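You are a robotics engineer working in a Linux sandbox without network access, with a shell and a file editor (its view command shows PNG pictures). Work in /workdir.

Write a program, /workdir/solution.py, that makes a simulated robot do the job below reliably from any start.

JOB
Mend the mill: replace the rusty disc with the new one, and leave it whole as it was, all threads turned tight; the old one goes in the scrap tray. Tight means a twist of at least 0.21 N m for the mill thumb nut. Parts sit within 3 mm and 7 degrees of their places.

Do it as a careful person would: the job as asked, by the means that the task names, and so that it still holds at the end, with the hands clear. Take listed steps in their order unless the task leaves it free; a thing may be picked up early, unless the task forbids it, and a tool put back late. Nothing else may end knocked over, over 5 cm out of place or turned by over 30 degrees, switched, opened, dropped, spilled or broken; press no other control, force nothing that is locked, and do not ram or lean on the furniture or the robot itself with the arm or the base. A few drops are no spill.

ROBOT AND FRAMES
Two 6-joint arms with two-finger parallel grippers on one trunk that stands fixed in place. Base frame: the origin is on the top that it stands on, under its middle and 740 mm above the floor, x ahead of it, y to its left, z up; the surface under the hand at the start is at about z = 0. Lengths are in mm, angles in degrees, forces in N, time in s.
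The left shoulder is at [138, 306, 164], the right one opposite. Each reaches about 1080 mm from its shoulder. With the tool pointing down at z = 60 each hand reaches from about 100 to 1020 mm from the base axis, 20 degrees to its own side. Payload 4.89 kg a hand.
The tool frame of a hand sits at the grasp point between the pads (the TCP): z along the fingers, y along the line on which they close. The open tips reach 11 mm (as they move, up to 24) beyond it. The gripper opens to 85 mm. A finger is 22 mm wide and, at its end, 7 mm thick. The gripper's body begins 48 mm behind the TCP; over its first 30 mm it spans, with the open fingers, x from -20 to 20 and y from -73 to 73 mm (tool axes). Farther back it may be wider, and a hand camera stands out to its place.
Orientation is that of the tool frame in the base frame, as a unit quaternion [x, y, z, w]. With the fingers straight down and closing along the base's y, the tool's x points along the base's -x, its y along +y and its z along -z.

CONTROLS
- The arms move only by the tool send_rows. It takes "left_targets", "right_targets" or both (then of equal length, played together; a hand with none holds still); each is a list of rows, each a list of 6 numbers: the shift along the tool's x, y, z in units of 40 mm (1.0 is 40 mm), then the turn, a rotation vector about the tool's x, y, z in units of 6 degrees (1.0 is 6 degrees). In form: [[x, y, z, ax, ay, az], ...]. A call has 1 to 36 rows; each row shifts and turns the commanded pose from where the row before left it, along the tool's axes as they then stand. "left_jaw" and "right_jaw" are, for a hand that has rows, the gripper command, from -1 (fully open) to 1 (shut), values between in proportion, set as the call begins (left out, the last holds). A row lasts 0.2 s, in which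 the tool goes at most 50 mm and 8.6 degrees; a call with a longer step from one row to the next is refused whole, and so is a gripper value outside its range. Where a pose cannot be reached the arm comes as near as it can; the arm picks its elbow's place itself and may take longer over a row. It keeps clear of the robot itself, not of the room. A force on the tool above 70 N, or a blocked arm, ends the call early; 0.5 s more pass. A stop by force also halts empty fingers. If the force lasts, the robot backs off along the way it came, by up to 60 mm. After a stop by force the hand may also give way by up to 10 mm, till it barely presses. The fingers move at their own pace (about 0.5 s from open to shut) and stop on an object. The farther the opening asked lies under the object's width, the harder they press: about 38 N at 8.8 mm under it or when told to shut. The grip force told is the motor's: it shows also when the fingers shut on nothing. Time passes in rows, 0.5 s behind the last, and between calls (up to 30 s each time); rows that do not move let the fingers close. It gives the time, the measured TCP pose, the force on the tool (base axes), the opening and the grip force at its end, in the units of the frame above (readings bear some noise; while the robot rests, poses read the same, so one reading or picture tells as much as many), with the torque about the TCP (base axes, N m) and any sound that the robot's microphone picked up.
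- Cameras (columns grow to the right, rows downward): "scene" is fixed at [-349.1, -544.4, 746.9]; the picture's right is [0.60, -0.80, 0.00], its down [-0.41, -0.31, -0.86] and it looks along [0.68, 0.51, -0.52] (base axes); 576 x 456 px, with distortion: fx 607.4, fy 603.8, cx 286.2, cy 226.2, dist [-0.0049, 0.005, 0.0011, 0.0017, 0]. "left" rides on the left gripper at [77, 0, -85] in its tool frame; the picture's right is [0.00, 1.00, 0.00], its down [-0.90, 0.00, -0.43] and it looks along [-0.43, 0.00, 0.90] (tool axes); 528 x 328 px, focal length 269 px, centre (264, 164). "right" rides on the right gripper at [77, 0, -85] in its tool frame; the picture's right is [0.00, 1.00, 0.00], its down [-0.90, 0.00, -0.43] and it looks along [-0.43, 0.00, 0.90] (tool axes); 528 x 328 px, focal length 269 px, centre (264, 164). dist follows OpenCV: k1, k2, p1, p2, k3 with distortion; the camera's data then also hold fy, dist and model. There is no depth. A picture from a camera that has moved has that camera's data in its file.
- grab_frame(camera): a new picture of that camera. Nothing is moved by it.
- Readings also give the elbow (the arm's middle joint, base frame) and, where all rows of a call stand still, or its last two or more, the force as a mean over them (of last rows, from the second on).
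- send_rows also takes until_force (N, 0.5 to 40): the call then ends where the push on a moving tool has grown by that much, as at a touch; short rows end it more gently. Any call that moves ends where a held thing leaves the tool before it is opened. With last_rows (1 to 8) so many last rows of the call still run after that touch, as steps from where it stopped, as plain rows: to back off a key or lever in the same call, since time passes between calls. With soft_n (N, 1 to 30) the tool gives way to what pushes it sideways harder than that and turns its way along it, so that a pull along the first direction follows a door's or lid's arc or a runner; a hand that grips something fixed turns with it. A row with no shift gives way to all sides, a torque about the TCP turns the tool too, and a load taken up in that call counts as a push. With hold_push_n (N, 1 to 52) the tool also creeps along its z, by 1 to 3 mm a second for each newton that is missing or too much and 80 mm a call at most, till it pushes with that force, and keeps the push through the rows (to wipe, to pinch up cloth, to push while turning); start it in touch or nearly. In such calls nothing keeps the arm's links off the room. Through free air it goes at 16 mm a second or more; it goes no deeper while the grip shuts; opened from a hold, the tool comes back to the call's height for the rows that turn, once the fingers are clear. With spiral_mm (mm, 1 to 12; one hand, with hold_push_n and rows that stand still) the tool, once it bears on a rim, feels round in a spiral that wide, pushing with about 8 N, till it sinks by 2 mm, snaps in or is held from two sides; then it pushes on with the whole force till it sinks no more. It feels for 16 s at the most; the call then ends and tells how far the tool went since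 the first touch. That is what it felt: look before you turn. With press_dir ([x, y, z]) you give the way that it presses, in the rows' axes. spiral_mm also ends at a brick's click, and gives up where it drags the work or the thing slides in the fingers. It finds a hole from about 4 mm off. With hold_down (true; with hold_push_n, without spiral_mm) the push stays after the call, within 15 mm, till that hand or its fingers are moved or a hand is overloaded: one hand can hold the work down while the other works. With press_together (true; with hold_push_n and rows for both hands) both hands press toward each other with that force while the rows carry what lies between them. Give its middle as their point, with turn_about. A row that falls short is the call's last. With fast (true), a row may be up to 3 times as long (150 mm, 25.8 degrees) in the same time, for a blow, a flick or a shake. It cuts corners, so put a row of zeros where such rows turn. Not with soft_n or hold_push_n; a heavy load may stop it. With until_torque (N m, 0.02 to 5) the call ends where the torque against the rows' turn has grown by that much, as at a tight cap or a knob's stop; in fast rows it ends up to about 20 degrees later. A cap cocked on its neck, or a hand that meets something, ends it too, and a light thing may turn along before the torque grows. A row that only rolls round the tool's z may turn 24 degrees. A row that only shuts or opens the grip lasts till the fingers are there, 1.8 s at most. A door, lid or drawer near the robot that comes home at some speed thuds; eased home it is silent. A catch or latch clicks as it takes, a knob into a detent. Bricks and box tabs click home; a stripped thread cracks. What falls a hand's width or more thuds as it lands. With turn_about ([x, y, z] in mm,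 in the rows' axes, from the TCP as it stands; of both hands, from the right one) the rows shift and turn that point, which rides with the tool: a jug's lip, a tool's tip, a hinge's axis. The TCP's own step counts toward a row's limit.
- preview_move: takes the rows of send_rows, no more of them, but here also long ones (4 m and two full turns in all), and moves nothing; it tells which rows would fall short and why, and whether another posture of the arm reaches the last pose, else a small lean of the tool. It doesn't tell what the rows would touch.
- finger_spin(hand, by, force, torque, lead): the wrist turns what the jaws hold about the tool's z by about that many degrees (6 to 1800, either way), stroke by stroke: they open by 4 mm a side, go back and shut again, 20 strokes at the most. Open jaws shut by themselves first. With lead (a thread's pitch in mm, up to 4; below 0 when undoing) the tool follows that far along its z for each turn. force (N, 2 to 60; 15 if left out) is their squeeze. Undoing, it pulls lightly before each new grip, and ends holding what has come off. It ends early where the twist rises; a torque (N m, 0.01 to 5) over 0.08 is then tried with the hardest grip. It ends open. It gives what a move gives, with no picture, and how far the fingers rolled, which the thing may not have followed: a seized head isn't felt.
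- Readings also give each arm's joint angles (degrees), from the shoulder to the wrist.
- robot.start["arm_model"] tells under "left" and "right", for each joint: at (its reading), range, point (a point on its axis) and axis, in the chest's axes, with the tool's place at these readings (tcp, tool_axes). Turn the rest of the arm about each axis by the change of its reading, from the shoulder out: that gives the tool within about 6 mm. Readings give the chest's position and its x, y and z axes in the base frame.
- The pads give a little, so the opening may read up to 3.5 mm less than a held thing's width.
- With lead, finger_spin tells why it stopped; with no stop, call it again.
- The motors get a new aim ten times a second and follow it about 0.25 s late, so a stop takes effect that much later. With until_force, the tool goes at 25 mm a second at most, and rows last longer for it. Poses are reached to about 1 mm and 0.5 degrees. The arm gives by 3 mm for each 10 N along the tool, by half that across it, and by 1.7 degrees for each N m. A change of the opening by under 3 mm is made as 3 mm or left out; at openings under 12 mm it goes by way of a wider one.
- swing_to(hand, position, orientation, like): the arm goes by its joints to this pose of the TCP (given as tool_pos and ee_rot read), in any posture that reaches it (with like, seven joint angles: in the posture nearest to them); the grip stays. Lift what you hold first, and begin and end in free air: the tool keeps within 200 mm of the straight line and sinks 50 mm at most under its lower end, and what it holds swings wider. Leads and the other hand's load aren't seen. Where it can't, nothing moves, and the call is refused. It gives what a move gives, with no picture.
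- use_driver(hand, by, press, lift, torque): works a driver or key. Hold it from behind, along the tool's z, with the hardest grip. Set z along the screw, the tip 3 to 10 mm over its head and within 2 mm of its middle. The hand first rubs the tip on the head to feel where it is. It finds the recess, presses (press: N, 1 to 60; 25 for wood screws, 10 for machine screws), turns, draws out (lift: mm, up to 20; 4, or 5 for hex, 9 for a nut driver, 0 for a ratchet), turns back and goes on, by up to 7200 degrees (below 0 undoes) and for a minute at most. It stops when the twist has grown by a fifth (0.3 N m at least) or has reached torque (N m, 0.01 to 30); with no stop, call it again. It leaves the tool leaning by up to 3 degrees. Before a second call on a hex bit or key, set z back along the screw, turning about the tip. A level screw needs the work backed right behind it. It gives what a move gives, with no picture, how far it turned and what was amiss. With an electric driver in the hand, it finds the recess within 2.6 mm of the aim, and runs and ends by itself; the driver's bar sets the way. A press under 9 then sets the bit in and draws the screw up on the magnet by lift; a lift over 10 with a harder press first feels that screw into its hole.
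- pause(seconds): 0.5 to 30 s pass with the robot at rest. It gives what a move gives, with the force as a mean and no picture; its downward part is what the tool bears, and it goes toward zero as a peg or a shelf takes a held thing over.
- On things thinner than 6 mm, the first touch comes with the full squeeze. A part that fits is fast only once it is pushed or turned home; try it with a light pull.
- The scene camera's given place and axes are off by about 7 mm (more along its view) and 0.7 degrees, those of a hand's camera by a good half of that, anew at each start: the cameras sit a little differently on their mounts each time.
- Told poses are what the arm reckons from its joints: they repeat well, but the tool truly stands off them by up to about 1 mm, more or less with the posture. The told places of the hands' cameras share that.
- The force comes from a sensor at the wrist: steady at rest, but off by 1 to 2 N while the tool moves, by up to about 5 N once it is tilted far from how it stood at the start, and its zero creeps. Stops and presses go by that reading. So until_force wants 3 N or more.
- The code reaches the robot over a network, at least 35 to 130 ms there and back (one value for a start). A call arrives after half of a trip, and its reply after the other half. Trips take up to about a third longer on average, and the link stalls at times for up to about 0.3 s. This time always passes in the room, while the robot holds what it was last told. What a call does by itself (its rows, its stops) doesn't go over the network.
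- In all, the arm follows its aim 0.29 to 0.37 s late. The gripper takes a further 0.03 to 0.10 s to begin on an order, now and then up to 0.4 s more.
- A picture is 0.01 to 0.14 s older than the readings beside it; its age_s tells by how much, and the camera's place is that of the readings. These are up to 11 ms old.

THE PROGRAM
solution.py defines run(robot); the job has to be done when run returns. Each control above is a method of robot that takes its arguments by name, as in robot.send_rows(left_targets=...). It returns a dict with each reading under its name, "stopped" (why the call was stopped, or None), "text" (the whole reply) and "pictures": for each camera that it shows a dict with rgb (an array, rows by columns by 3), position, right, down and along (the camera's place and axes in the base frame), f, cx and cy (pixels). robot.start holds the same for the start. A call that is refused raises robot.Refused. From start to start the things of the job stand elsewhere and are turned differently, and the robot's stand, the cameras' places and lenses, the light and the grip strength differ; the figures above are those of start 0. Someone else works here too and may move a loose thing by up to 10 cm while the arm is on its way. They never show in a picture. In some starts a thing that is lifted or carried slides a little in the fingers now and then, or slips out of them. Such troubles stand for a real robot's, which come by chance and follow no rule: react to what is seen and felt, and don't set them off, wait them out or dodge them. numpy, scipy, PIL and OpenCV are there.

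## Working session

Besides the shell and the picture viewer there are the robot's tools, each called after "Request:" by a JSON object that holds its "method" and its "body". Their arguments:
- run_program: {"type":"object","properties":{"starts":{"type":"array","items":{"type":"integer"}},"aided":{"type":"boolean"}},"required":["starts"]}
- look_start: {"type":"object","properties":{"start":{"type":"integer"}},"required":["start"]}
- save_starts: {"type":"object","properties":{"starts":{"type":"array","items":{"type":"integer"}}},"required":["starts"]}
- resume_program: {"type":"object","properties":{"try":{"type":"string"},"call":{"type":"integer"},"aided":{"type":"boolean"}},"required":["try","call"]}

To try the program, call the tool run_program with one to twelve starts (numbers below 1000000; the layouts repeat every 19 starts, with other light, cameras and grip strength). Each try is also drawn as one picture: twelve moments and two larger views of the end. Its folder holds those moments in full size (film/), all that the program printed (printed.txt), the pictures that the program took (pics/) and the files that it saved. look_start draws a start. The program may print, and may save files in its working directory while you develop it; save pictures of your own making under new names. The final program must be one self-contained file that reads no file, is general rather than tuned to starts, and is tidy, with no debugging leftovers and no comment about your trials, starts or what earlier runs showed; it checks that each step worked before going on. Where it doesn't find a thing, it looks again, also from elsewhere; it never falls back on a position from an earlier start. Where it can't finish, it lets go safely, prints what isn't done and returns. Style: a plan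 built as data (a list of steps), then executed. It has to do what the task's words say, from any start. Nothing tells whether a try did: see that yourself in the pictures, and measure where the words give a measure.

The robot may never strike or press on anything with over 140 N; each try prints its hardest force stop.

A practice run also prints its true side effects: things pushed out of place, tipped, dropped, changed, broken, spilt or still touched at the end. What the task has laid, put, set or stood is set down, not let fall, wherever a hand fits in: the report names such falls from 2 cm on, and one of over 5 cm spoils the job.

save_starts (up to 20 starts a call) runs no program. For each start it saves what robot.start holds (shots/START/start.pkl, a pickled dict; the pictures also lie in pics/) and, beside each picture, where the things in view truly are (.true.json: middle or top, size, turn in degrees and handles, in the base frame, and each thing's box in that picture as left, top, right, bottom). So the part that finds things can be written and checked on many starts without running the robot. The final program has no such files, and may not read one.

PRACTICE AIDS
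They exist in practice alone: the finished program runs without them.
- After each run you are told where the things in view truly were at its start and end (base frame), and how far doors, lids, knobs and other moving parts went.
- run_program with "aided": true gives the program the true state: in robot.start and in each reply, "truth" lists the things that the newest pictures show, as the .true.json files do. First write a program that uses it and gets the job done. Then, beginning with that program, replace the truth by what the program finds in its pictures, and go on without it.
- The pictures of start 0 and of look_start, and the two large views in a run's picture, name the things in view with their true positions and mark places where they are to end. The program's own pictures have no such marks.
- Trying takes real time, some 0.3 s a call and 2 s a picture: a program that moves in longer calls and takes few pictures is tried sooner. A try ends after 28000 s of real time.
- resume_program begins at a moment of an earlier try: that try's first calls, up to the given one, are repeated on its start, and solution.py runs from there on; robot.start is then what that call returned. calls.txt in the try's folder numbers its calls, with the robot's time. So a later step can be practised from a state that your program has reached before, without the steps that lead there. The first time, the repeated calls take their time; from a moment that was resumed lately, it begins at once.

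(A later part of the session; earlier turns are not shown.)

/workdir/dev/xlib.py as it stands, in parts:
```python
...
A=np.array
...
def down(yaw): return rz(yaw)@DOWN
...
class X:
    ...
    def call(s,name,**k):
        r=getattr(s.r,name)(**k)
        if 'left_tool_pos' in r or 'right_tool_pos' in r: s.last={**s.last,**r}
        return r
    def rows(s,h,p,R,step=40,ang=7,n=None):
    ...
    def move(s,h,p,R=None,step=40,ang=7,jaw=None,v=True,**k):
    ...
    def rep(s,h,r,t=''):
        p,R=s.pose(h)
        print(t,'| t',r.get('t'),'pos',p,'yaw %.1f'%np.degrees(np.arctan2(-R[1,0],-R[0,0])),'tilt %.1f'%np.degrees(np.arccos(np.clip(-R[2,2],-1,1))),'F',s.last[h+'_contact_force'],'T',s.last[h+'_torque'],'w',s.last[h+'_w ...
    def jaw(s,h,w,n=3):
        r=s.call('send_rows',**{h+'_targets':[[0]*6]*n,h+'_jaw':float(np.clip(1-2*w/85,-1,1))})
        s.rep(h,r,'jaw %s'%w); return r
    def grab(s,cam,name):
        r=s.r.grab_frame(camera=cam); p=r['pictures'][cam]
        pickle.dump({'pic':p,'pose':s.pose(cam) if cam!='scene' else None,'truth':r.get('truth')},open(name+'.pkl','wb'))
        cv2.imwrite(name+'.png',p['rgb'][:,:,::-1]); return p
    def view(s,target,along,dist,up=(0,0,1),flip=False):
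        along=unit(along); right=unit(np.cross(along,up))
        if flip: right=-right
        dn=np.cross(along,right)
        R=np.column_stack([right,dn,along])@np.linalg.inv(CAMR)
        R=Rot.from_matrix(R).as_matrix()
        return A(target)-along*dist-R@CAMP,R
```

Request:
{"method": "run_program", "body": {"starts": [0], "aided": true}}

```text
start 0: the program ran to its end; ended at 16 s after 14 calls; force stops 0; side effects: none; picture: runs/002_start0/film.png
truly, at the start (base frame, mm): new disc middle [207.0, -25.0, 8.0], turned -167.0 degrees; feed auger middle [320.0, 90.0, 115.0], turned -90.0 degrees; corn hopper middle [320.0, 90.0, 89.0], turned -90.0 degrees; mill crank middle [320.0, 50.0, 170.0], turned -90.0 degrees; mill thumb nut middle [320.0, 90.0, 171.0], turned -90.0 degrees; scrap top [380.0, 390.0, 4.0], turned -90.0 degrees; corn mill leaflet middle [507.0, -264.0, 133.0], turned -102.0 degrees; scrap tray middle [380.0, 390.0, 13.0], turned -90.0 degrees
truly, at the end (base frame, mm): new disc middle [207.0, -25.0, 8.0], turned -167.0 degrees; scrap top [380.0, 390.0, 4.0], turned -90.0 degrees; corn mill leaflet middle [507.0, -264.0, 133.0], turned -102.0 degrees; scrap tray middle [380.0, 390.0, 13.0], turned -90.0 degrees
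8.  282.] yaw -11.7 tilt 31.0 F [-2.2, -0.5, -1.0] T [0.07, -0.34, 0.1] w 85.3 0.0 J [24.4, -35.3, 0.0, 134.9, 125.5, 107.7, 32.1] stop None
t: 2.3
left_tool_pos: [497.7, 554.7, 367.7]
left_ee_rot: [0.0, 1.0, -0.001, 0.0]
left_contact_force: [-0.3, -0.5, 0.1]
left_torque: [0.06, -0.04, 0.0]
left_width: 85.3
left_finger_force: 0.0
left_joint angles: [-34.2, -7.2, 0.0, 93.7, 86.4, 89.9, -34.2]
left_elbow: [19.9, 384.1, 586.2]
right_tool_pos: [337.0, -228.0, 282.0]
right_ee_rot: [0.098, 0.959, -0.027, 0.266]
right_contact_force: [-2.2, -0.5, -1.0]
right_torque: [0.07, -0.34, 0.1]
right_width: 85.3
right_finger_force: 0.0
right_joint angles: [24.4, -35.3, 0.0, 134.9, 125.5, 107.7, 32.1]
right_elbow: [-166.9, -514.9, 511.1]
right joints allow a turn about the tool's z of: [140.0, -200.0]
chest position: [-0.1, 0.3, 164.0]
chest axes: [[1.0, -0.0001, 0.0], [0.0001, 1.0, 0.0], [0.0, 0.0, 1.0]]
dict_keys(['stopped', 'text', 't', 'left_tool_pos', 'left_ee_rot', 'left_contact_force', 'left_torque', 'left_width', 'left_finger_force', 'left_joint angles', 'left_elbow', 'right_tool_pos', 'right_ee_rot', 'right_contact_force', 'right_torque', 'right_width', 'right_finger_force', 'right_joint angles', 'right_elbow', "right joints allow a turn about the tool's z of", 'chest position', 'chest axes', 'truth', 'pictures']) dict_keys([])
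move [ 533.  -162.2  260.4] | t 5.1 pos [ 533.4 -163.6  260.3] yaw -12.2 tilt 30.9 F [-2.1, -0.6, -0.7] T [0.07, -0.31, 0.1] w 85.3 0.1 J [21.5, -1.9, 0.0, 116.8, 141.4, 106.5, 29.7] stop None
move [ 489.3 -367.6  260.4] | t 7.9 pos [ 489.5 -367.5  260.7] yaw -12.1 tilt 30.8 F [-2.7, -0.5, -1.2] T [0.05, -0.41, 0.12] w 85.3 0.0 J [-10.6, -22.7, 0.0, 133.4, 141.5, 90.7, 1.3] stop None
move [ 489.8 -153.   193.7] | t 9.9 pos [ 490.1 -152.1  192.7] yaw -12.0 tilt 31.2 F [-2.7, -1.0, -1.3] T [0.09, -0.44, 0.15] w 85.3 0.1 J [25.5, -0.2, 0.0, 126.5, 151.7, 108.7, 33.3] stop None
move [ 446.1 -358.4  193.7] | t 11.9 pos [ 446.4 -359.7  192.8] yaw -12.0 tilt 31.3 F [-2.2, 0.6, -0.5] T [-0.09, -0.3, 0.02] w 85.3 0.1 J [-11.3, -25.2, 0.0, 146.0, 152.1, 89.7, 0.5] stop None
move [ 446.5 -143.8  127. ] | t 14.1 pos [ 447. -143.  126.] yaw -12.2 tilt 30.8 F [-2.3, -0.5, -1.0] T [0.05, -0.37, 0.12] w 85.3 0.1 J [29.5, 4.2, 0.0, 134.5, 162.4, 110.2, 37.4] stop None
move [ 402.9 -349.2  127. ] | t 16.0 pos [ 403.4 -349.1  127. ] yaw -11.9 tilt 31.1 F [-2.0, -0.8, -0.9] T [0.08, -0.3, 0.11] w 85.3 0.0 J [-10.4, -23.2, 0.0, 157.3, 165.3, 90.5, 1.2] stop None
```

```bash
cd /workdir; ls runs/002_start0 runs/002_start0/*/; cat runs/002_start0/calls.txt; python3 -c "
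import cv2,numpy as np,glob
d='runs/002_start0/'
import os
f=lambda n:[x for x in glob.glob(d+'**/'+n+'.png',recursive=True)][0]
ims=[[cv2.resize(cv2.imread(f(f'leaf_{j}{i}'))[::-1,::-1],None,fx=1.8,fy=1.8,interpolation=cv2.INTER_CUBIC) for i in range(2)] for j in range(3)]
cv2.imwrite('v/a.png',np.vstack([np.hstack(r) for r in ims]))
"
```

```text
runs/002_start0:
calls.txt
film
film.png
leaf_00.pkl
leaf_00.png
leaf_01.pkl
leaf_01.png
leaf_10.pkl
leaf_10.png
leaf_11.pkl
leaf_11.png
leaf_20.pkl
leaf_20.png
leaf_21.pkl
leaf_21.png
leaf_all.pkl
leaf_all.png
pics
printed.txt
solution.py

runs/002_start0/film/:
00_0s.png
01_0s.png
02_5s.png
03_5s.png
04_5s.png
05_5s.png
06_12s.png
07_12s.png
08_12s.png
09_12s.png
10_16s.png
11_16s.png

runs/002_start0/pics/:
000_left.json
000_left.png
000_right.json
000_right.png
000_scene.json
000_scene.png
002_right.json
002_right.png
005_right.json
005_right.png
007_right.json
007_right.png
009_right.json
009_right.png
012_right.json
012_right.png
014_right.json
014_right.png
016_right.json
016_right.png
1 2.3 s send_rows
2 2.3 s grab_frame
3 5.1 s send_rows
4 5.1 s grab_frame
5 7.9 s send_rows
6 7.9 s grab_frame
7 9.9 s send_rows
8 10.0 s grab_frame
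9 11.9 s send_rows
10 11.9 s grab_frame
11 14.1 s send_rows
12 14.1 s grab_frame
13 16.0 s send_rows
14 16.2 s grab_frame
```

View /workdir/v/a.png

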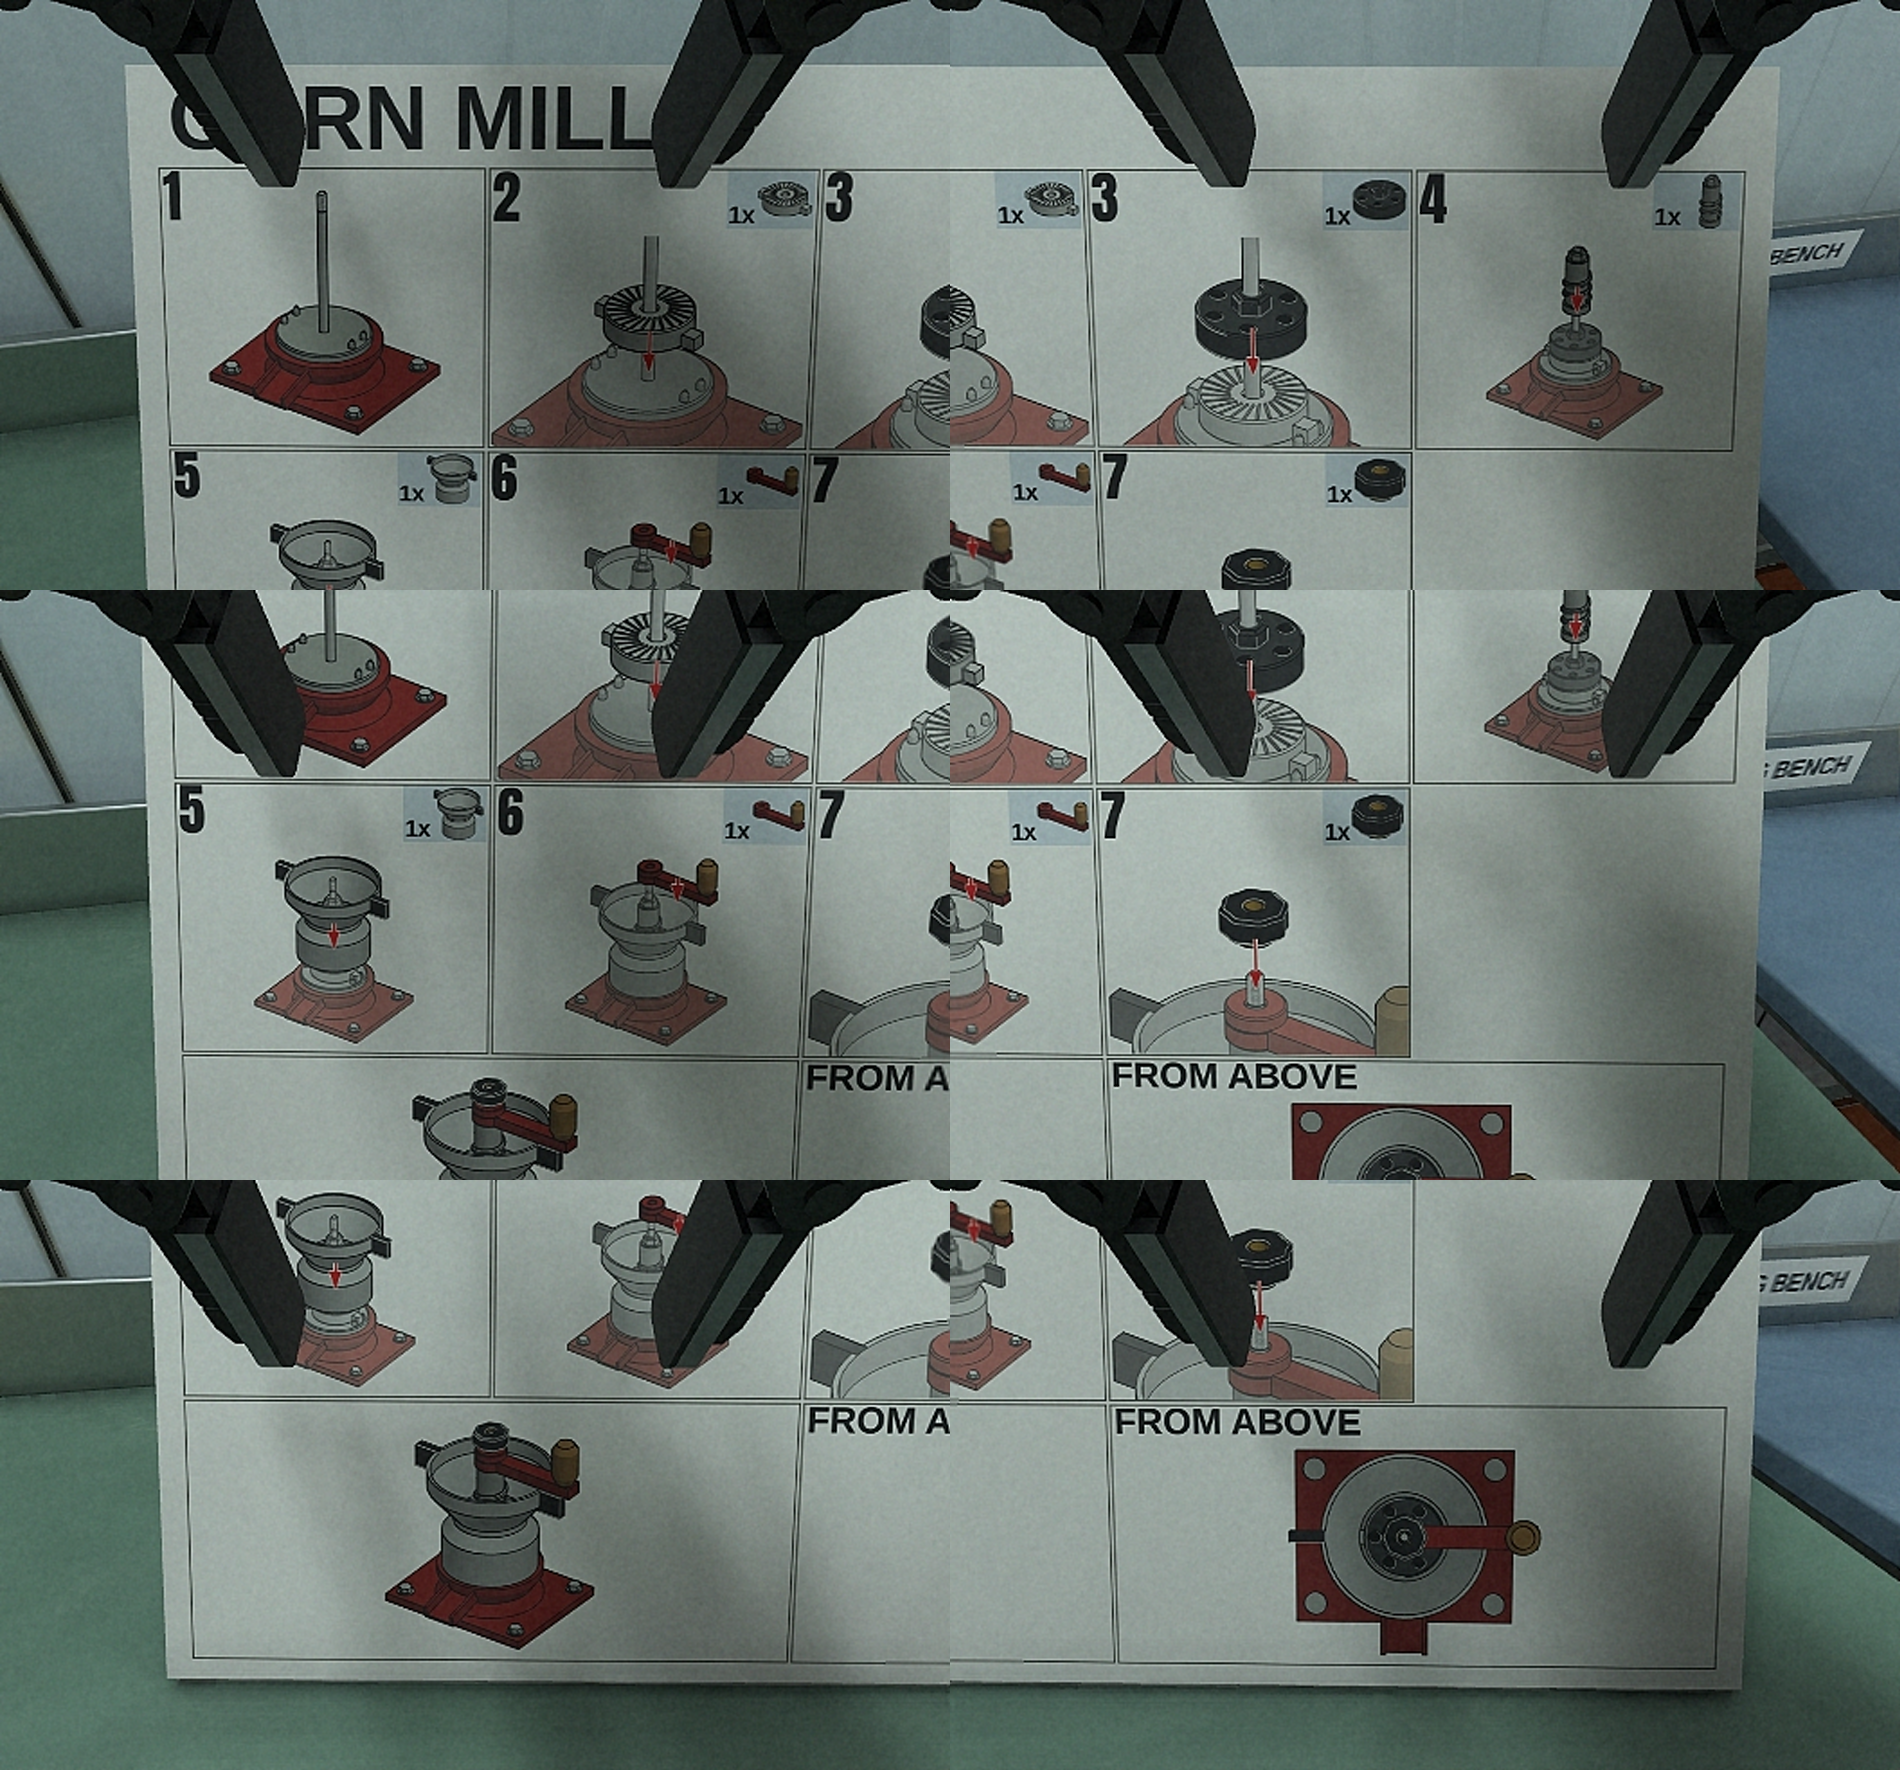

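```bash
cd /workdir; cat > dev/e2.py <<'EOF'
def run(robot):
    x=X(robot)
    h='right'
    m=A([320,90,0.])
    # straight down camera over the mill
    for name,tgt,al,d,up in [('m_top',m+[0,0,180],[0,0,-1],170,[-1,0,0]),
                             ('m_a',m+[0,0,150],[0.43,0,-0.9],200,[-1,0,0]),
                             ('m_b',m+[0,0,150],[0.3,0.6,-0.6],200,[0,0,-1]),
                             ('m_c',m+[0,0,120],[0.7,0.7,-0.4],220,[0,0,-1]),
                             ]:
        p,R=x.view(tgt,al,d,up=up)
        print(name,p,R)
        if name=='m_c':
            print(robot.preview_move(right_targets=x.rows(h,p,R))['text'])
            continue
        x.move(h,p,R)
        x.grab(h,name)
    x.move(h,[230,-50,300],down(0))
    x.move(h,[230,-25,60],down(0))
    x.grab(h,'disc_a')
    x.move(h,[230,-25,60],down(60))
    x.grab(h,'disc_b')
EOF
cat dev/xlib.py dev/e2.py > solution.py
cat > dev/mont.py <<'EOF'
import sys,cv2,numpy as np
# mont.py out scale cols files...
out,sc,cols=sys.argv[1],float(sys.argv[2]),int(sys.argv[3])
ims=[]
for f in sys.argv[4:]:
    im=cv2.resize(cv2.imread(f),None,fx=sc,fy=sc,interpolation=cv2.INTER_CUBIC)
    cv2.putText(im,'/'.join(f.split('/')[-2:]),(5,15),0,.5,(0,255,255),1); ims.append(im)
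H=max(i.shape[0] for i in ims);W=max(i.shape[1] for i in ims)
ims=[cv2.copyMakeBorder(i,0,H-i.shape[0],0,W-i.shape[1],0) for i in ims]
while len(ims)%cols: ims.append(ims[0]*0)
cv2.imwrite(out,np.vstack([np.hstack(ims[i:i+cols]) for i in range(0,len(ims),cols)]))
EOF
```

```text
(no output)
```

Request:
{"method": "run_program", "body": {"starts": [0], "aided": true}}

```text
start 0: the program ran to its end; ended at 14 s after 12 calls; force stops 0; side effects: none; picture: runs/003_start0/film.png
truly, at the start (base frame, mm): new disc middle [207.0, -25.0, 8.0], turned -167.0 degrees; feed auger middle [320.0, 90.0, 115.0], turned -90.0 degrees; corn hopper middle [320.0, 90.0, 89.0], turned -90.0 degrees; mill crank middle [320.0, 50.0, 170.0], turned -90.0 degrees; mill thumb nut middle [320.0, 90.0, 171.0], turned -90.0 degrees; scrap top [380.0, 390.0, 4.0], turned -90.0 degrees; corn mill leaflet middle [507.0, -264.0, 133.0], turned -102.0 degrees; scrap tray middle [380.0, 390.0, 13.0], turned -90.0 degrees
truly, at the end (base frame, mm): new disc middle [207.0, -25.0, 8.0], turned -167.0 degrees; corn hopper middle [320.0, 90.0, 89.0], turned -90.0 degrees; scrap top [380.0, 390.0, 4.0], turned -90.0 degrees; corn mill leaflet middle [507.0, -264.0, 133.0], turned -102.0 degrees; scrap tray middle [380.0, 390.0, 13.0], turned -90.0 degrees
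m_top [352.96645978  90.         240.14913505] [[-0.90282355  0.         -0.43001121]
 [ 0.          1.          0.        ]
 [ 0.43001121  0.         -0.90282355]]
move [353.   90.  240.1] | t 1.9 pos [352.5  89.8 240.2] yaw 0.1 tilt 25.3 F [2.6, 0.1, 0.6] T [0.01, 0.29, -0.02] w 85.3 0.0 J [40.2, 21.0, 0.0, 79.0, 79.9, 74.1, 37.3] stop None
m_a [310.88240614  90.         245.55377284] [[-0.99999927  0.          0.00120711]
 [ 0.          1.          0.        ]
 [-0.00120711  0.         -0.99999927]]
move [310.9  90.  245.6] | t 3.4 pos [311.   90.5 245.7] yaw -0.1 tilt 0.2 F [0.2, 0.4, 0.7] T [-0.04, 0.04, 0.0] w 85.3 0.1 J [50.1, 9.9, 0.0, 94.1, 103.9, 89.9, 50.2] stop None
m_b [299.77898765  49.55797531 234.67117171] [[-4.12507048e-01 -8.94427191e-01  1.72736608e-01]
 [-8.25014095e-01  4.47213595e-01  3.45473215e-01]
 [-3.86250797e-01  5.55111512e-17 -9.22393800e-01]]
move [299.8  49.6 234.7] | t 6.1 pos [300.3  49.2 234. ] yaw 63.2 tilt 22.9 F [0.3, 0.2, 0.7] T [-0.05, 0.05, 0.0] w 85.3 0.0 J [44.7, -4.8, 0.0, 120.1, 137.1, 82.8, -17.1] stop None
m_c [256.5181466   26.5181466  191.83124669] [[-5.21083482e-01 -7.07106781e-01  4.77987453e-01]
 [-5.21083482e-01  7.07106781e-01  4.77987453e-01]
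 [-6.75976338e-01  1.11022302e-16 -7.36923327e-01]]
every row is in reach
move [230 -50 300] | t 8.9 pos [229.9 -49.9 299.9] yaw 0.0 tilt 0.5 F [0.2, 0.5, -0.7] T [-0.08, 0.04, 0.0] w 85.3 0.0 J [46.4, -14.4, 0.0, 109.3, 95.0, 90.4, 46.4] stop None
move [230 -25  60] | t 11.1 pos [228.9 -24.4  59.8] yaw 0.1 tilt 0.3 F [0.1, 0.4, 1.2] T [-0.05, 0.02, 0.02] w 85.3 0.1 J [48.6, 5.4, 0.0, 131.3, 136.6, 89.8, 48.5] stop None
move [230 -25  60] | t 13.6 pos [230.4 -25.1  60.6] yaw 60.0 tilt 0.1 F [0.7, 0.5, 0.1] T [-0.08, 0.09, 0.01] w 85.3 0.0 J [48.5, 5.2, 0.0, 131.4, 136.8, 90.0, -11.5] stop None
```

```bash
cd /workdir; d=runs/003_start0; python3 dev/mont.py v/a.png 1.8 2 $d/m_top.png $d/m_a.png $d/m_b.png $d/disc_a.png $d/disc_b.png
```

```text
(no output)
```

View /workdir/v/a.png

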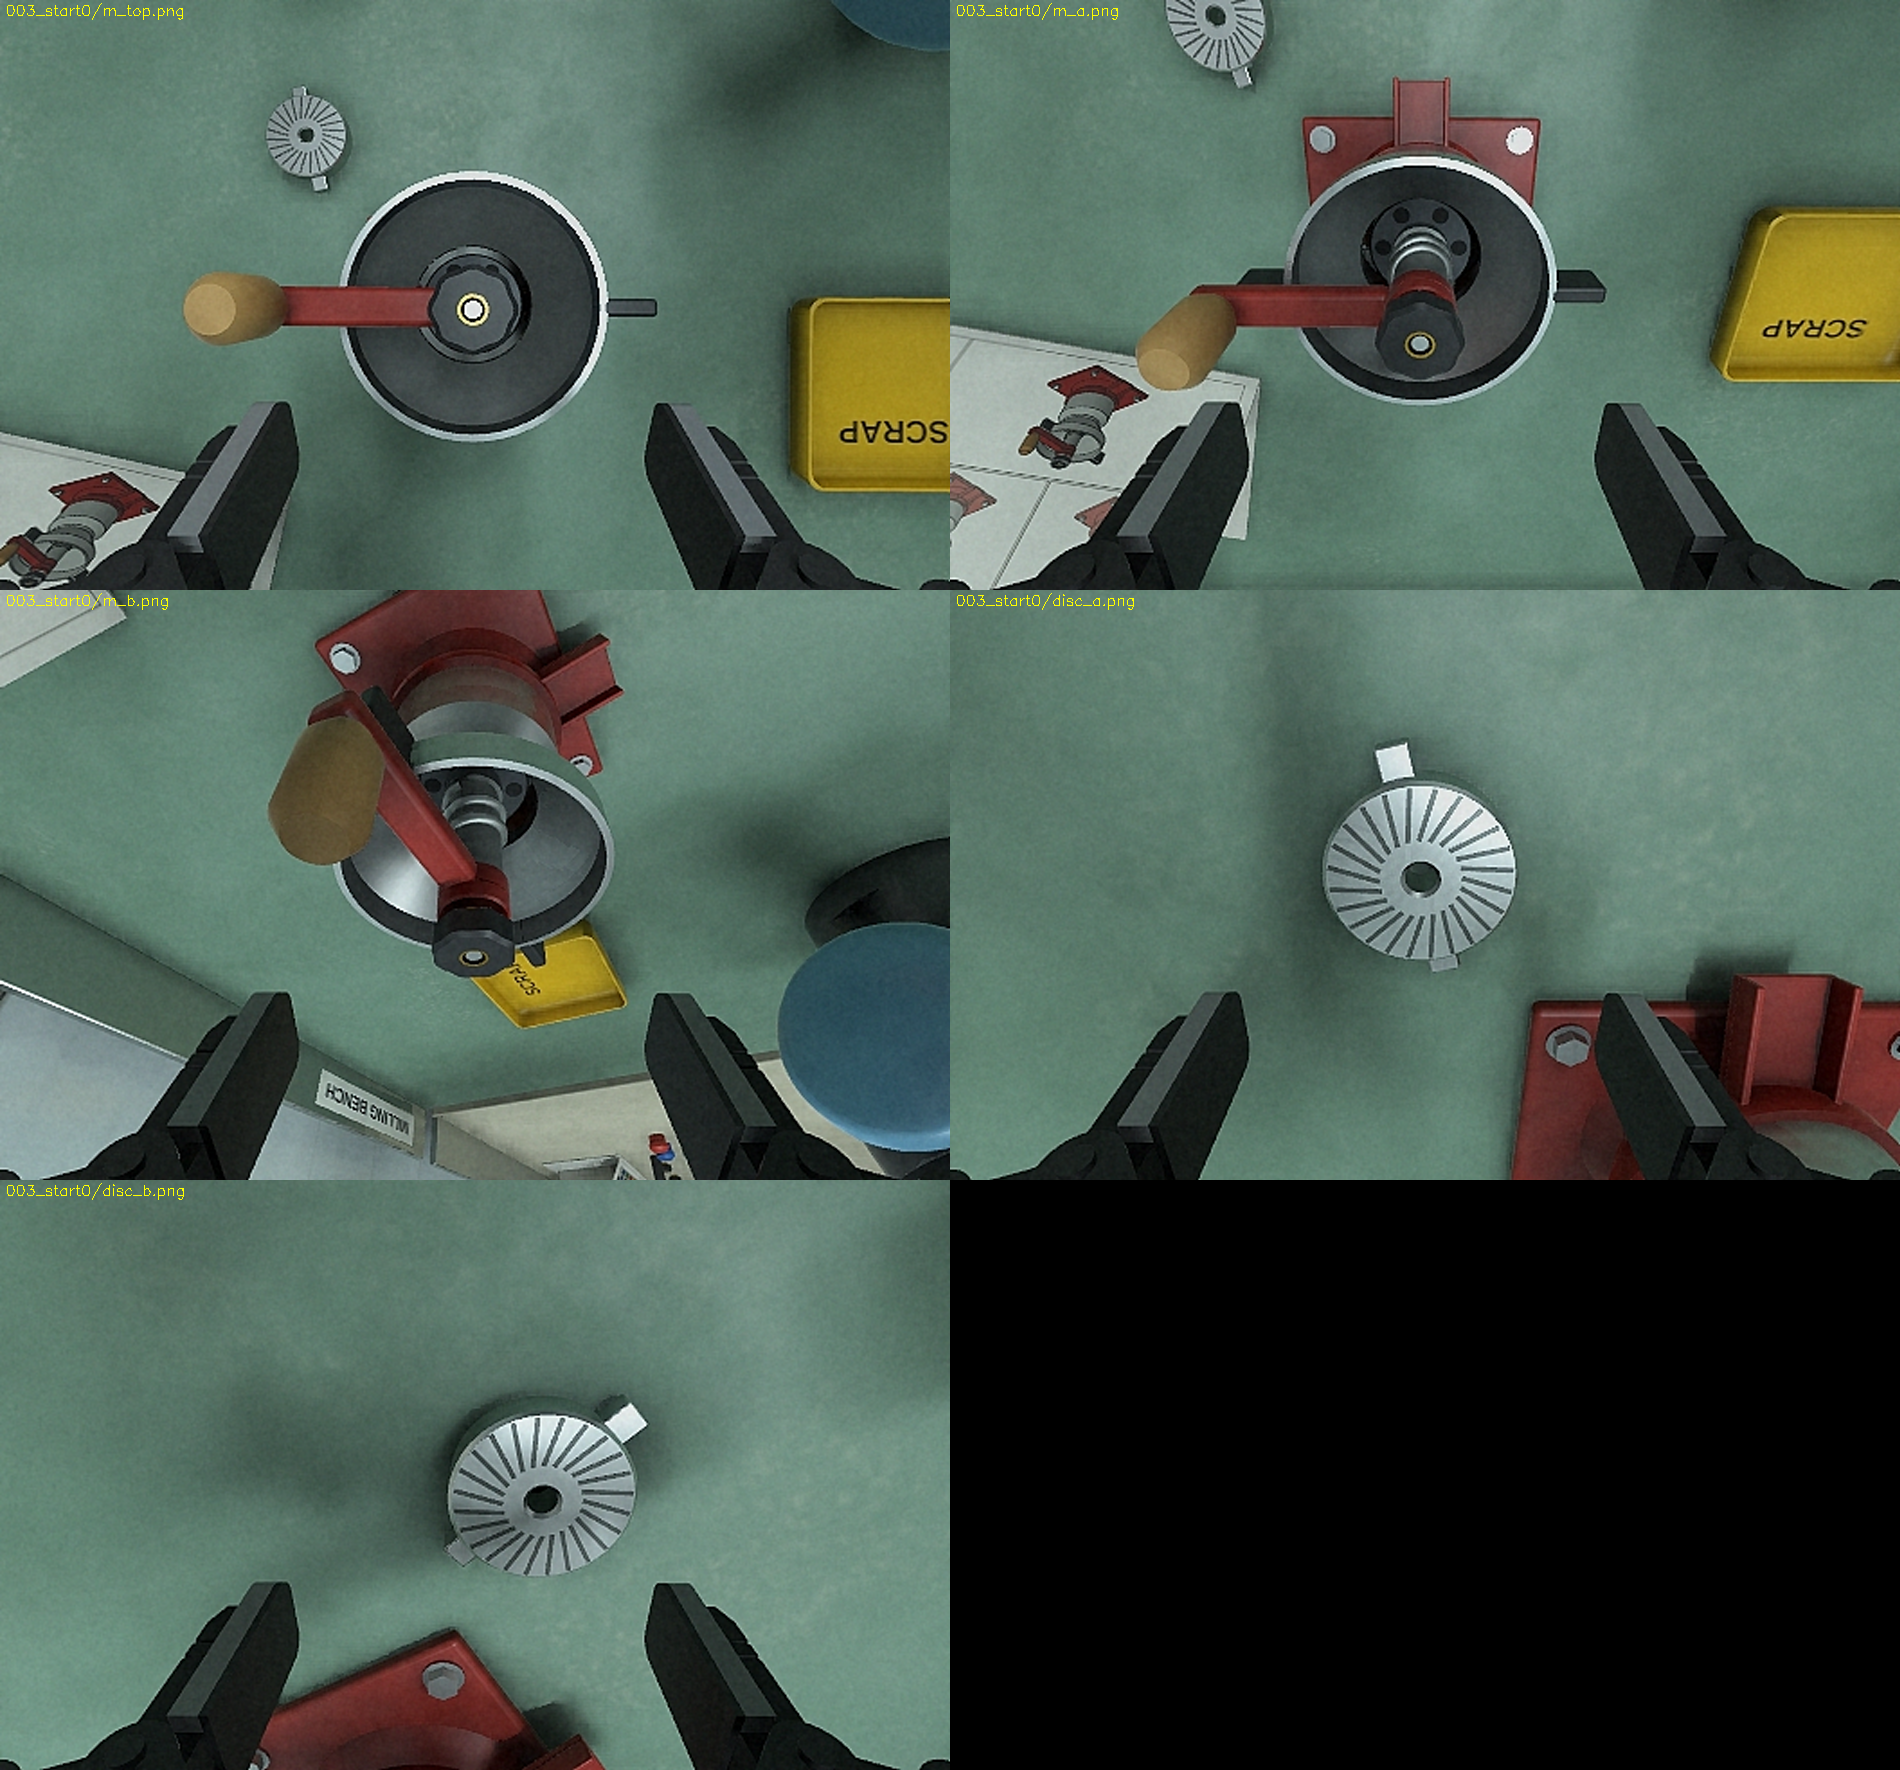

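```bash
cd /workdir; cat > dev/e3.py <<'EOF'
def tr(r,names=None):
    for t in r.get('truth') or []:
        if names is None or any(n in t['name'] for n in names): print('   T',{k:v for k,v in t.items() if k!='box'})
def run(robot):
    x=X(robot)
    m=A([320,90,0.])
    x.move('right',[330,-480,430],down(0))
    h='left'
    x.move(h,m+[0,0,300],down(0))
    x.move(h,m+[0,0,215],down(0))
    x.grab(h,'n0')
    x.jaw(h,50)
    x.move(h,m+[0,0,188],down(0),step=10)
    x.move(h,m+[0,0,188],down(0),step=10)
    x.grab(h,'n1')
    x.jaw(h,27)
    x.grab(h,'n2')
    for i in range(5):
        r=x.call('finger_spin',hand=h,by=-360,force=30,lead=-1.5)
        print(r['text'].split('left_tool_pos')[0], r['text'][-300:]); x.rep(h,r)
        g=robot.grab_frame(camera=h); tr(g,['nut','crank'])
        cv2.imwrite(f's{i}.png',g['pictures'][h]['rgb'][:,:,::-1])
        if x.last['left_finger_force']>3: break
EOF
cat dev/xlib.py dev/e3.py > solution.py
```

```text
(no output)
```

Request:
{"method": "run_program", "body": {"starts": [0], "aided": true}}

```text
start 0: the program ran to its end; ended at 212 s after 20 calls; force stops 0; side effects: none; picture: runs/004_start0/film.png
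truly, at the start (base frame, mm): new disc middle [207.0, -25.0, 8.0], turned -167.0 degrees; feed auger middle [320.0, 90.0, 115.0], turned -90.0 degrees; corn hopper middle [320.0, 90.0, 89.0], turned -90.0 degrees; mill crank middle [320.0, 50.0, 170.0], turned -90.0 degrees; mill thumb nut middle [320.0, 90.0, 171.0], turned -90.0 degrees; scrap top [380.0, 390.0, 4.0], turned -90.0 degrees; corn mill leaflet middle [507.0, -264.0, 133.0], turned -102.0 degrees; scrap tray middle [380.0, 390.0, 13.0], turned -90.0 degrees
truly, at the end (base frame, mm): new disc middle [207.0, -25.0, 8.0], turned -167.0 degrees; mill runner middle [320.0, 90.0, 74.0], turned -90.0 degrees; feed auger middle [320.0, 90.0, 115.0], turned -90.0 degrees; corn hopper middle [320.0, 90.0, 89.0], turned -90.0 degrees; mill crank middle [320.0, 50.0, 170.0], turned -90.0 degrees; mill thumb nut middle [320.0, 90.0, 177.0], turned -86.0 degrees; rusty disc middle [320.0, 90.0, 54.0], turned -90.0 degrees; scrap top [380.0, 390.0, 4.0], turned -90.0 degrees; scrap tray middle [380.0, 390.0, 13.0], turned -90.0 degrees; corn mill leaflet middle [507.0, -264.0, 133.0], turned -102.0 degrees
 29.0, 52.0], 'yaw': -90.0, 'tilt': 0, 'foot_top_z': [144.0, 196.0]}
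   T {'name': 'mill thumb nut', 'centre': [320.0, 90.0, 173.0], 'size': [31.0, 31.0, 18.0], 'yaw': -89.0, 'tilt': 0, 'foot_top_z': [164.0, 182.0]}
t: 129.8
 ue: [-0.11, -0.03, 0.0]
right_width: 85.3
right_finger_force: 0.2
right_joint angles: [-41.6, -31.6, 0.0, 99.8, 68.1, 90.0, -41.6]
right_elbow: [-102.0, -267.0, 526.1]
chest position: [-0.1, 0.3, 164.0]
chest axes: [[1.0, 0.0, 0.0], [0.0, 1.0, 0.0], [0.0, 0.0, 1.0]]
fingers rolled: -360.0
strokes: 4
 | t 129.8 pos [319.9  89.5 192. ] yaw 0.6 tilt 1.4 F [-0.4, -1.1, 0.5] T [0.16, -0.05, 0.0] w 46.1 0.0 J [34.1, -8.3, 0.0, 120.9, 112.5, 91.4, 34.7] stop None
   T {'name': 'mill crank', 'centre': [320.0, 50.0, 170.0], 'size': [108.0, 29.0, 52.0], 'yaw': -90.0, 'tilt': 0, 'foot_top_z': [144.0, 196.0]}
   T {'name': 'mill thumb nut', 'centre': [320.0, 90.0, 175.0], 'size': [31.0, 31.0, 18.0], 'yaw': -89.0, 'tilt': 0, 'foot_top_z': [166.0, 184.0]}
t: 170.8
 : [-0.09, -0.01, -0.01]
right_width: 85.3
right_finger_force: 0.0
right_joint angles: [-41.6, -31.6, 0.0, 99.8, 68.1, 90.0, -41.6]
right_elbow: [-102.0, -267.0, 526.1]
chest position: [-0.1, 0.3, 164.0]
chest axes: [[1.0, 0.0, 0.0], [0.0, 1.0, 0.0], [0.0, 0.0, 1.0]]
fingers rolled: -360.0
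strokes: 4
 | t 170.8 pos [320.   89.4 193.7] yaw 0.8 tilt 1.2 F [0.0, -0.5, -0.5] T [0.07, 0.0, -0.01] w 47.2 0.1 J [34.0, -8.3, 0.0, 120.6, 112.1, 91.3, 34.8] stop None
   T {'name': 'mill crank', 'centre': [320.0, 50.0, 170.0], 'size': [108.0, 29.0, 52.0], 'yaw': -90.0, 'tilt': 0, 'foot_top_z': [144.0, 196.0]}
   T {'name': 'mill thumb nut', 'centre': [320.0, 90.0, 176.0], 'size': [31.0, 31.0, 18.0], 'yaw': -88.0, 'tilt': 0, 'foot_top_z': [167.0, 185.0]}
t: 211.4
 : [-0.11, -0.05, -0.01]
right_width: 85.3
right_finger_force: 0.0
right_joint angles: [-41.6, -31.6, 0.0, 99.8, 68.1, 90.0, -41.6]
right_elbow: [-102.0, -267.0, 526.1]
chest position: [-0.1, 0.3, 164.0]
chest axes: [[1.0, 0.0, 0.0], [0.0, 1.0, 0.0], [0.0, 0.0, 1.0]]
fingers rolled: -360.0
strokes: 4
 | t 211.4 pos [320.5  89.6 195.1] yaw 0.8 tilt 1.1 F [0.0, -0.4, -0.1] T [0.07, 0.0, 0.0] w 46.8 0.1 J [33.9, -8.4, 0.0, 120.4, 111.8, 91.1, 34.7] stop None
   T {'name': 'mill crank', 'centre': [320.0, 50.0, 170.0], 'size': [108.0, 29.0, 52.0], 'yaw': -90.0, 'tilt': 0, 'foot_top_z': [144.0, 196.0]}
   T {'name': 'mill thumb nut', 'centre': [320.0, 90.0, 177.0], 'size': [31.0, 31.0, 18.0], 'yaw': -86.0, 'tilt': 0, 'foot_top_z': [168.0, 186.0]}
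```

```bash
cd /workdir; d=runs/004_start0; cut -c1-260 $d/printed.txt | head -24; cat $d/calls.txt; python3 dev/mont.py v/a.png 1.5 2 $d/n0.png $d/n1.png $d/n2.png $d/s4.png
```

```text
move [ 330 -480  430] | t 3.3 pos [ 328.8 -479.6  429.3] yaw -0.0 tilt 0.3 F [0.0, 0.4, 0.2] T [-0.05, 0.01, 0.01] w 85.3 0.0 J [-41.9, -31.7, 0.0, 99.8, 68.0, 89.8, -41.9] stop None
move [320.  90. 300.] | t 6.7 pos [318.8  90.1 300.6] yaw -0.0 tilt 0.0 F [-0.1, -0.5, 0.5] T [0.06, 0.0, -0.01] w 85.3 0.0 J [33.3, -12.6, 0.0, 107.9, 95.2, 90.0, 33.3] stop None
move [320.  90. 215.] | t 8.0 pos [320.2  89.6 214.6] yaw -0.0 tilt 0.0 F [-0.5, -0.3, 0.4] T [0.05, -0.09, 0.0] w 85.3 0.1 J [33.2, -9.8, 0.0, 118.6, 108.7, 90.0, 33.2] stop None
jaw 50 | t 9.5 pos [320.2  89.6 214.6] yaw -0.0 tilt 0.0 F [-0.5, -0.2, 0.5] T [0.03, -0.08, 0.0] w 50.4 0.0 J [33.2, -9.8, 0.0, 118.6, 108.8, 90.0, 33.2] stop None
move [320.  90. 188.] | t 10.9 pos [319.9  89.6 187.9] yaw -0.0 tilt 0.1 F [-0.3, -0.6, 0.1] T [0.09, -0.04, 0.0] w 50.4 0.1 J [33.2, -8.4, 0.0, 121.6, 113.2, 90.0, 33.2] stop None
move [320.  90. 188.] | t 11.8 pos [320.6  90.3 188. ] yaw -0.0 tilt 0.0 F [0.2, -0.3, 0.5] T [0.05, 0.03, -0.01] w 50.4 0.1 J [33.0, -8.4, 0.0, 121.6, 113.2, 89.9, 33.0] stop None
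jaw 27 | t 13.3 pos [320.6  89.8 188.4] yaw -0.0 tilt 0.2 F [2.4, -4.8, 0.5] T [0.05, -0.01, -0.03] w 31.3 18.0 J [33.1, -8.5, 0.0, 121.6, 113.3, 89.9, 33.0] stop None
t: 51.2
 : [-0.11, -0.02, -0.01]
right_width: 85.3
right_finger_force: 0.1
right_joint angles: [-41.6, -31.6, 0.0, 99.8, 68.1, 90.0, -41.6]
right_elbow: [-102.0, -267.0, 526.1]
chest position: [-0.1, 0.3, 164.0]
chest axes: [[1.0, 0.0, 0.0], [0.0, 1.0, 0.0], [0.0, 0.0, 1.0]]
fingers rolled: -360.0
strokes: 4
 | t 51.2 pos [319.9  89.9 189.6] yaw 0.2 tilt 0.5 F [-0.2, -0.3, 0.4] T [0.05, -0.05, 0.0] w 46.8 0.0 J [33.4, -8.5, 0.0, 121.5, 113.2, 90.4, 33.7] stop None
   T {'name': 'mill crank', 'centre': [320.0, 50.0, 170.0], 'size': [108.0, 29.0, 52.0], 'yaw': -90.0, 'tilt': 0, 'foot_top_z': [144.0, 196.0]}
   T {'name': 'mill thumb nut', 'centre': [320.0, 90.0, 172.0], 'size': [31.0, 31.0, 18.0], 'yaw': -89.0, 'tilt': 0, 'foot_top_z': [163.0, 181.0]}
t: 89.2
 ue: [-0.09, 0.0, -0.01]
right_width: 85.3
right_finger_force: 0.0
1 3.3 s send_rows
2 6.7 s send_rows
3 8.0 s send_rows
4 8.0 s grab_frame
5 9.5 s send_rows
6 10.9 s send_rows
7 11.8 s send_rows
8 11.9 s grab_frame
9 13.3 s send_rows
10 13.4 s grab_frame
11 51.2 s finger_spin
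12 51.3 s grab_frame
13 89.2 s finger_spin
14 89.3 s grab_frame
15 129.8 s finger_spin
16 129.9 s grab_frame
17 170.8 s finger_spin
18 170.8 s grab_frame
19 211.4 s finger_spin
20 211.5 s grab_frame
```

View /workdir/v/a.png

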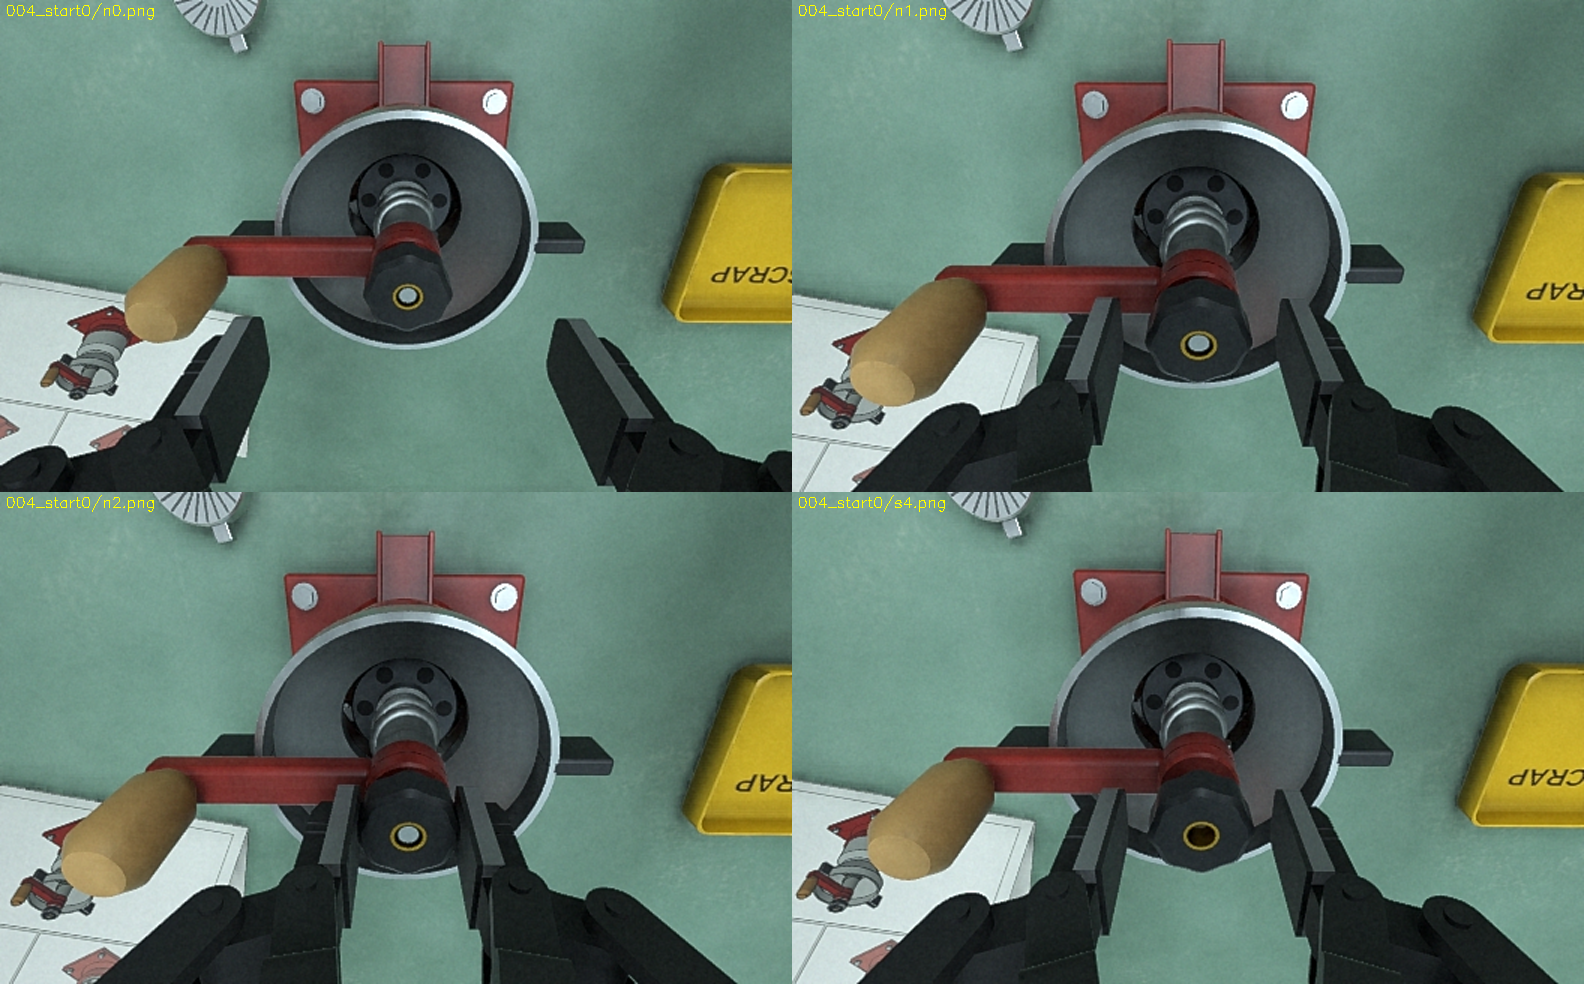

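```bash
cd /workdir; cat >> dev/xlib.py <<'EOF'
def tr(r,names=None):
    for t in r.get('truth') or []:
        if names is None or any(n in t['name'] for n in names): print('   T',{k:v for k,v in t.items() if k!='box'})
def extra(r):
    return {k:v for k,v in r.items() if not k.startswith(('left_','right_','chest','pictures','truth','text','arm_model'))}
EOF
cat > dev/e4.py <<'EOF'
def run(robot):
    x=X(robot)
    m=A([320,90,0.])
    h='left'
    x.move(h,m+[0,0,194],down(0),step=10)
    for i in range(4):
        r=x.call('finger_spin',hand=h,by=-720,force=20,lead=-1.25)
        print(extra(r), r['text'].split('chest axes')[1][50:]); x.rep(h,r)
        g=robot.grab_frame(camera=h); tr(g,['nut','crank'])
        cv2.imwrite(f's{i}.png',g['pictures'][h]['rgb'][:,:,::-1])
        if x.last['left_finger_force']>3: break
EOF
cat dev/xlib.py dev/e4.py > solution.py
```

```text
(no output)
```

Request:
{"method": "resume_program", "body": {"try": "runs/004_start0", "call": 19, "aided": true}}

```text
start 0: the program ran to its end; ended at 249 s after 3 calls; force stops 0; side effects: cm nut is still touched; picture: runs/005_start0/film.png
truly, at the start (base frame, mm): new disc middle [207.0, -25.0, 8.0], turned -167.0 degrees; feed auger middle [320.0, 90.0, 115.0], turned -90.0 degrees; corn hopper middle [320.0, 90.0, 89.0], turned -90.0 degrees; mill crank middle [320.0, 50.0, 170.0], turned -90.0 degrees; mill thumb nut middle [320.0, 90.0, 171.0], turned -90.0 degrees; scrap top [380.0, 390.0, 4.0], turned -90.0 degrees; corn mill leaflet middle [507.0, -264.0, 133.0], turned -102.0 degrees; scrap tray middle [380.0, 390.0, 13.0], turned -90.0 degrees
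truly, at the end (base frame, mm): new disc middle [207.0, -25.0, 8.0], turned -167.0 degrees; mill runner middle [320.0, 90.0, 74.0], turned -90.0 degrees; feed auger middle [320.0, 90.0, 115.0], turned -90.0 degrees; corn hopper middle [320.0, 90.0, 89.0], turned -90.0 degrees; mill crank middle [320.0, 50.0, 170.0], turned -90.0 degrees; mill thumb nut middle [320.0, 90.0, 183.0], turned 33.0 degrees; scrap top [380.0, 390.0, 4.0], turned -90.0 degrees; scrap tray middle [380.0, 390.0, 13.0], turned -90.0 degrees; corn mill leaflet middle [507.0, -264.0, 133.0], turned -102.0 degrees
move [320.  90. 194.] | t 212.3 pos [320.1  90.2 193.7] yaw 0.1 tilt 0.4 F [0.1, -0.4, 0.3] T [0.07, 0.02, 0.0] w 46.8 0.0 J [33.3, -8.8, 0.0, 121.1, 112.4, 90.3, 33.5] stop None
{'stopped': 'it has come off its thread and is still held', 't': 248.5, 'fingers rolled': -480.0, 'strokes': 4} 0]]
fingers rolled: -480.0
strokes: 4
stopped: it has come off its thread and is still held
 | t 248.5 pos [320.1  90.  200.2] yaw 119.9 tilt 0.6 F [0.4, -0.6, -0.7] T [0.08, 0.07, -0.01] w 31.3 37.2 J [33.1, -8.8, 0.0, 119.9, 110.5, 89.9, 153.0] stop it has come off its thread and is still held
   T {'name': 'mill crank', 'centre': [320.0, 50.0, 170.0], 'size': [108.0, 29.0, 52.0], 'yaw': -90.0, 'tilt': 0, 'foot_top_z': [144.0, 196.0]}
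   T {'name': 'mill thumb nut', 'centre': [320.0, 90.0, 183.0], 'size': [31.0, 31.0, 18.0], 'yaw': 33.0, 'tilt': 0, 'foot_top_z': [174.0, 192.0]}
```

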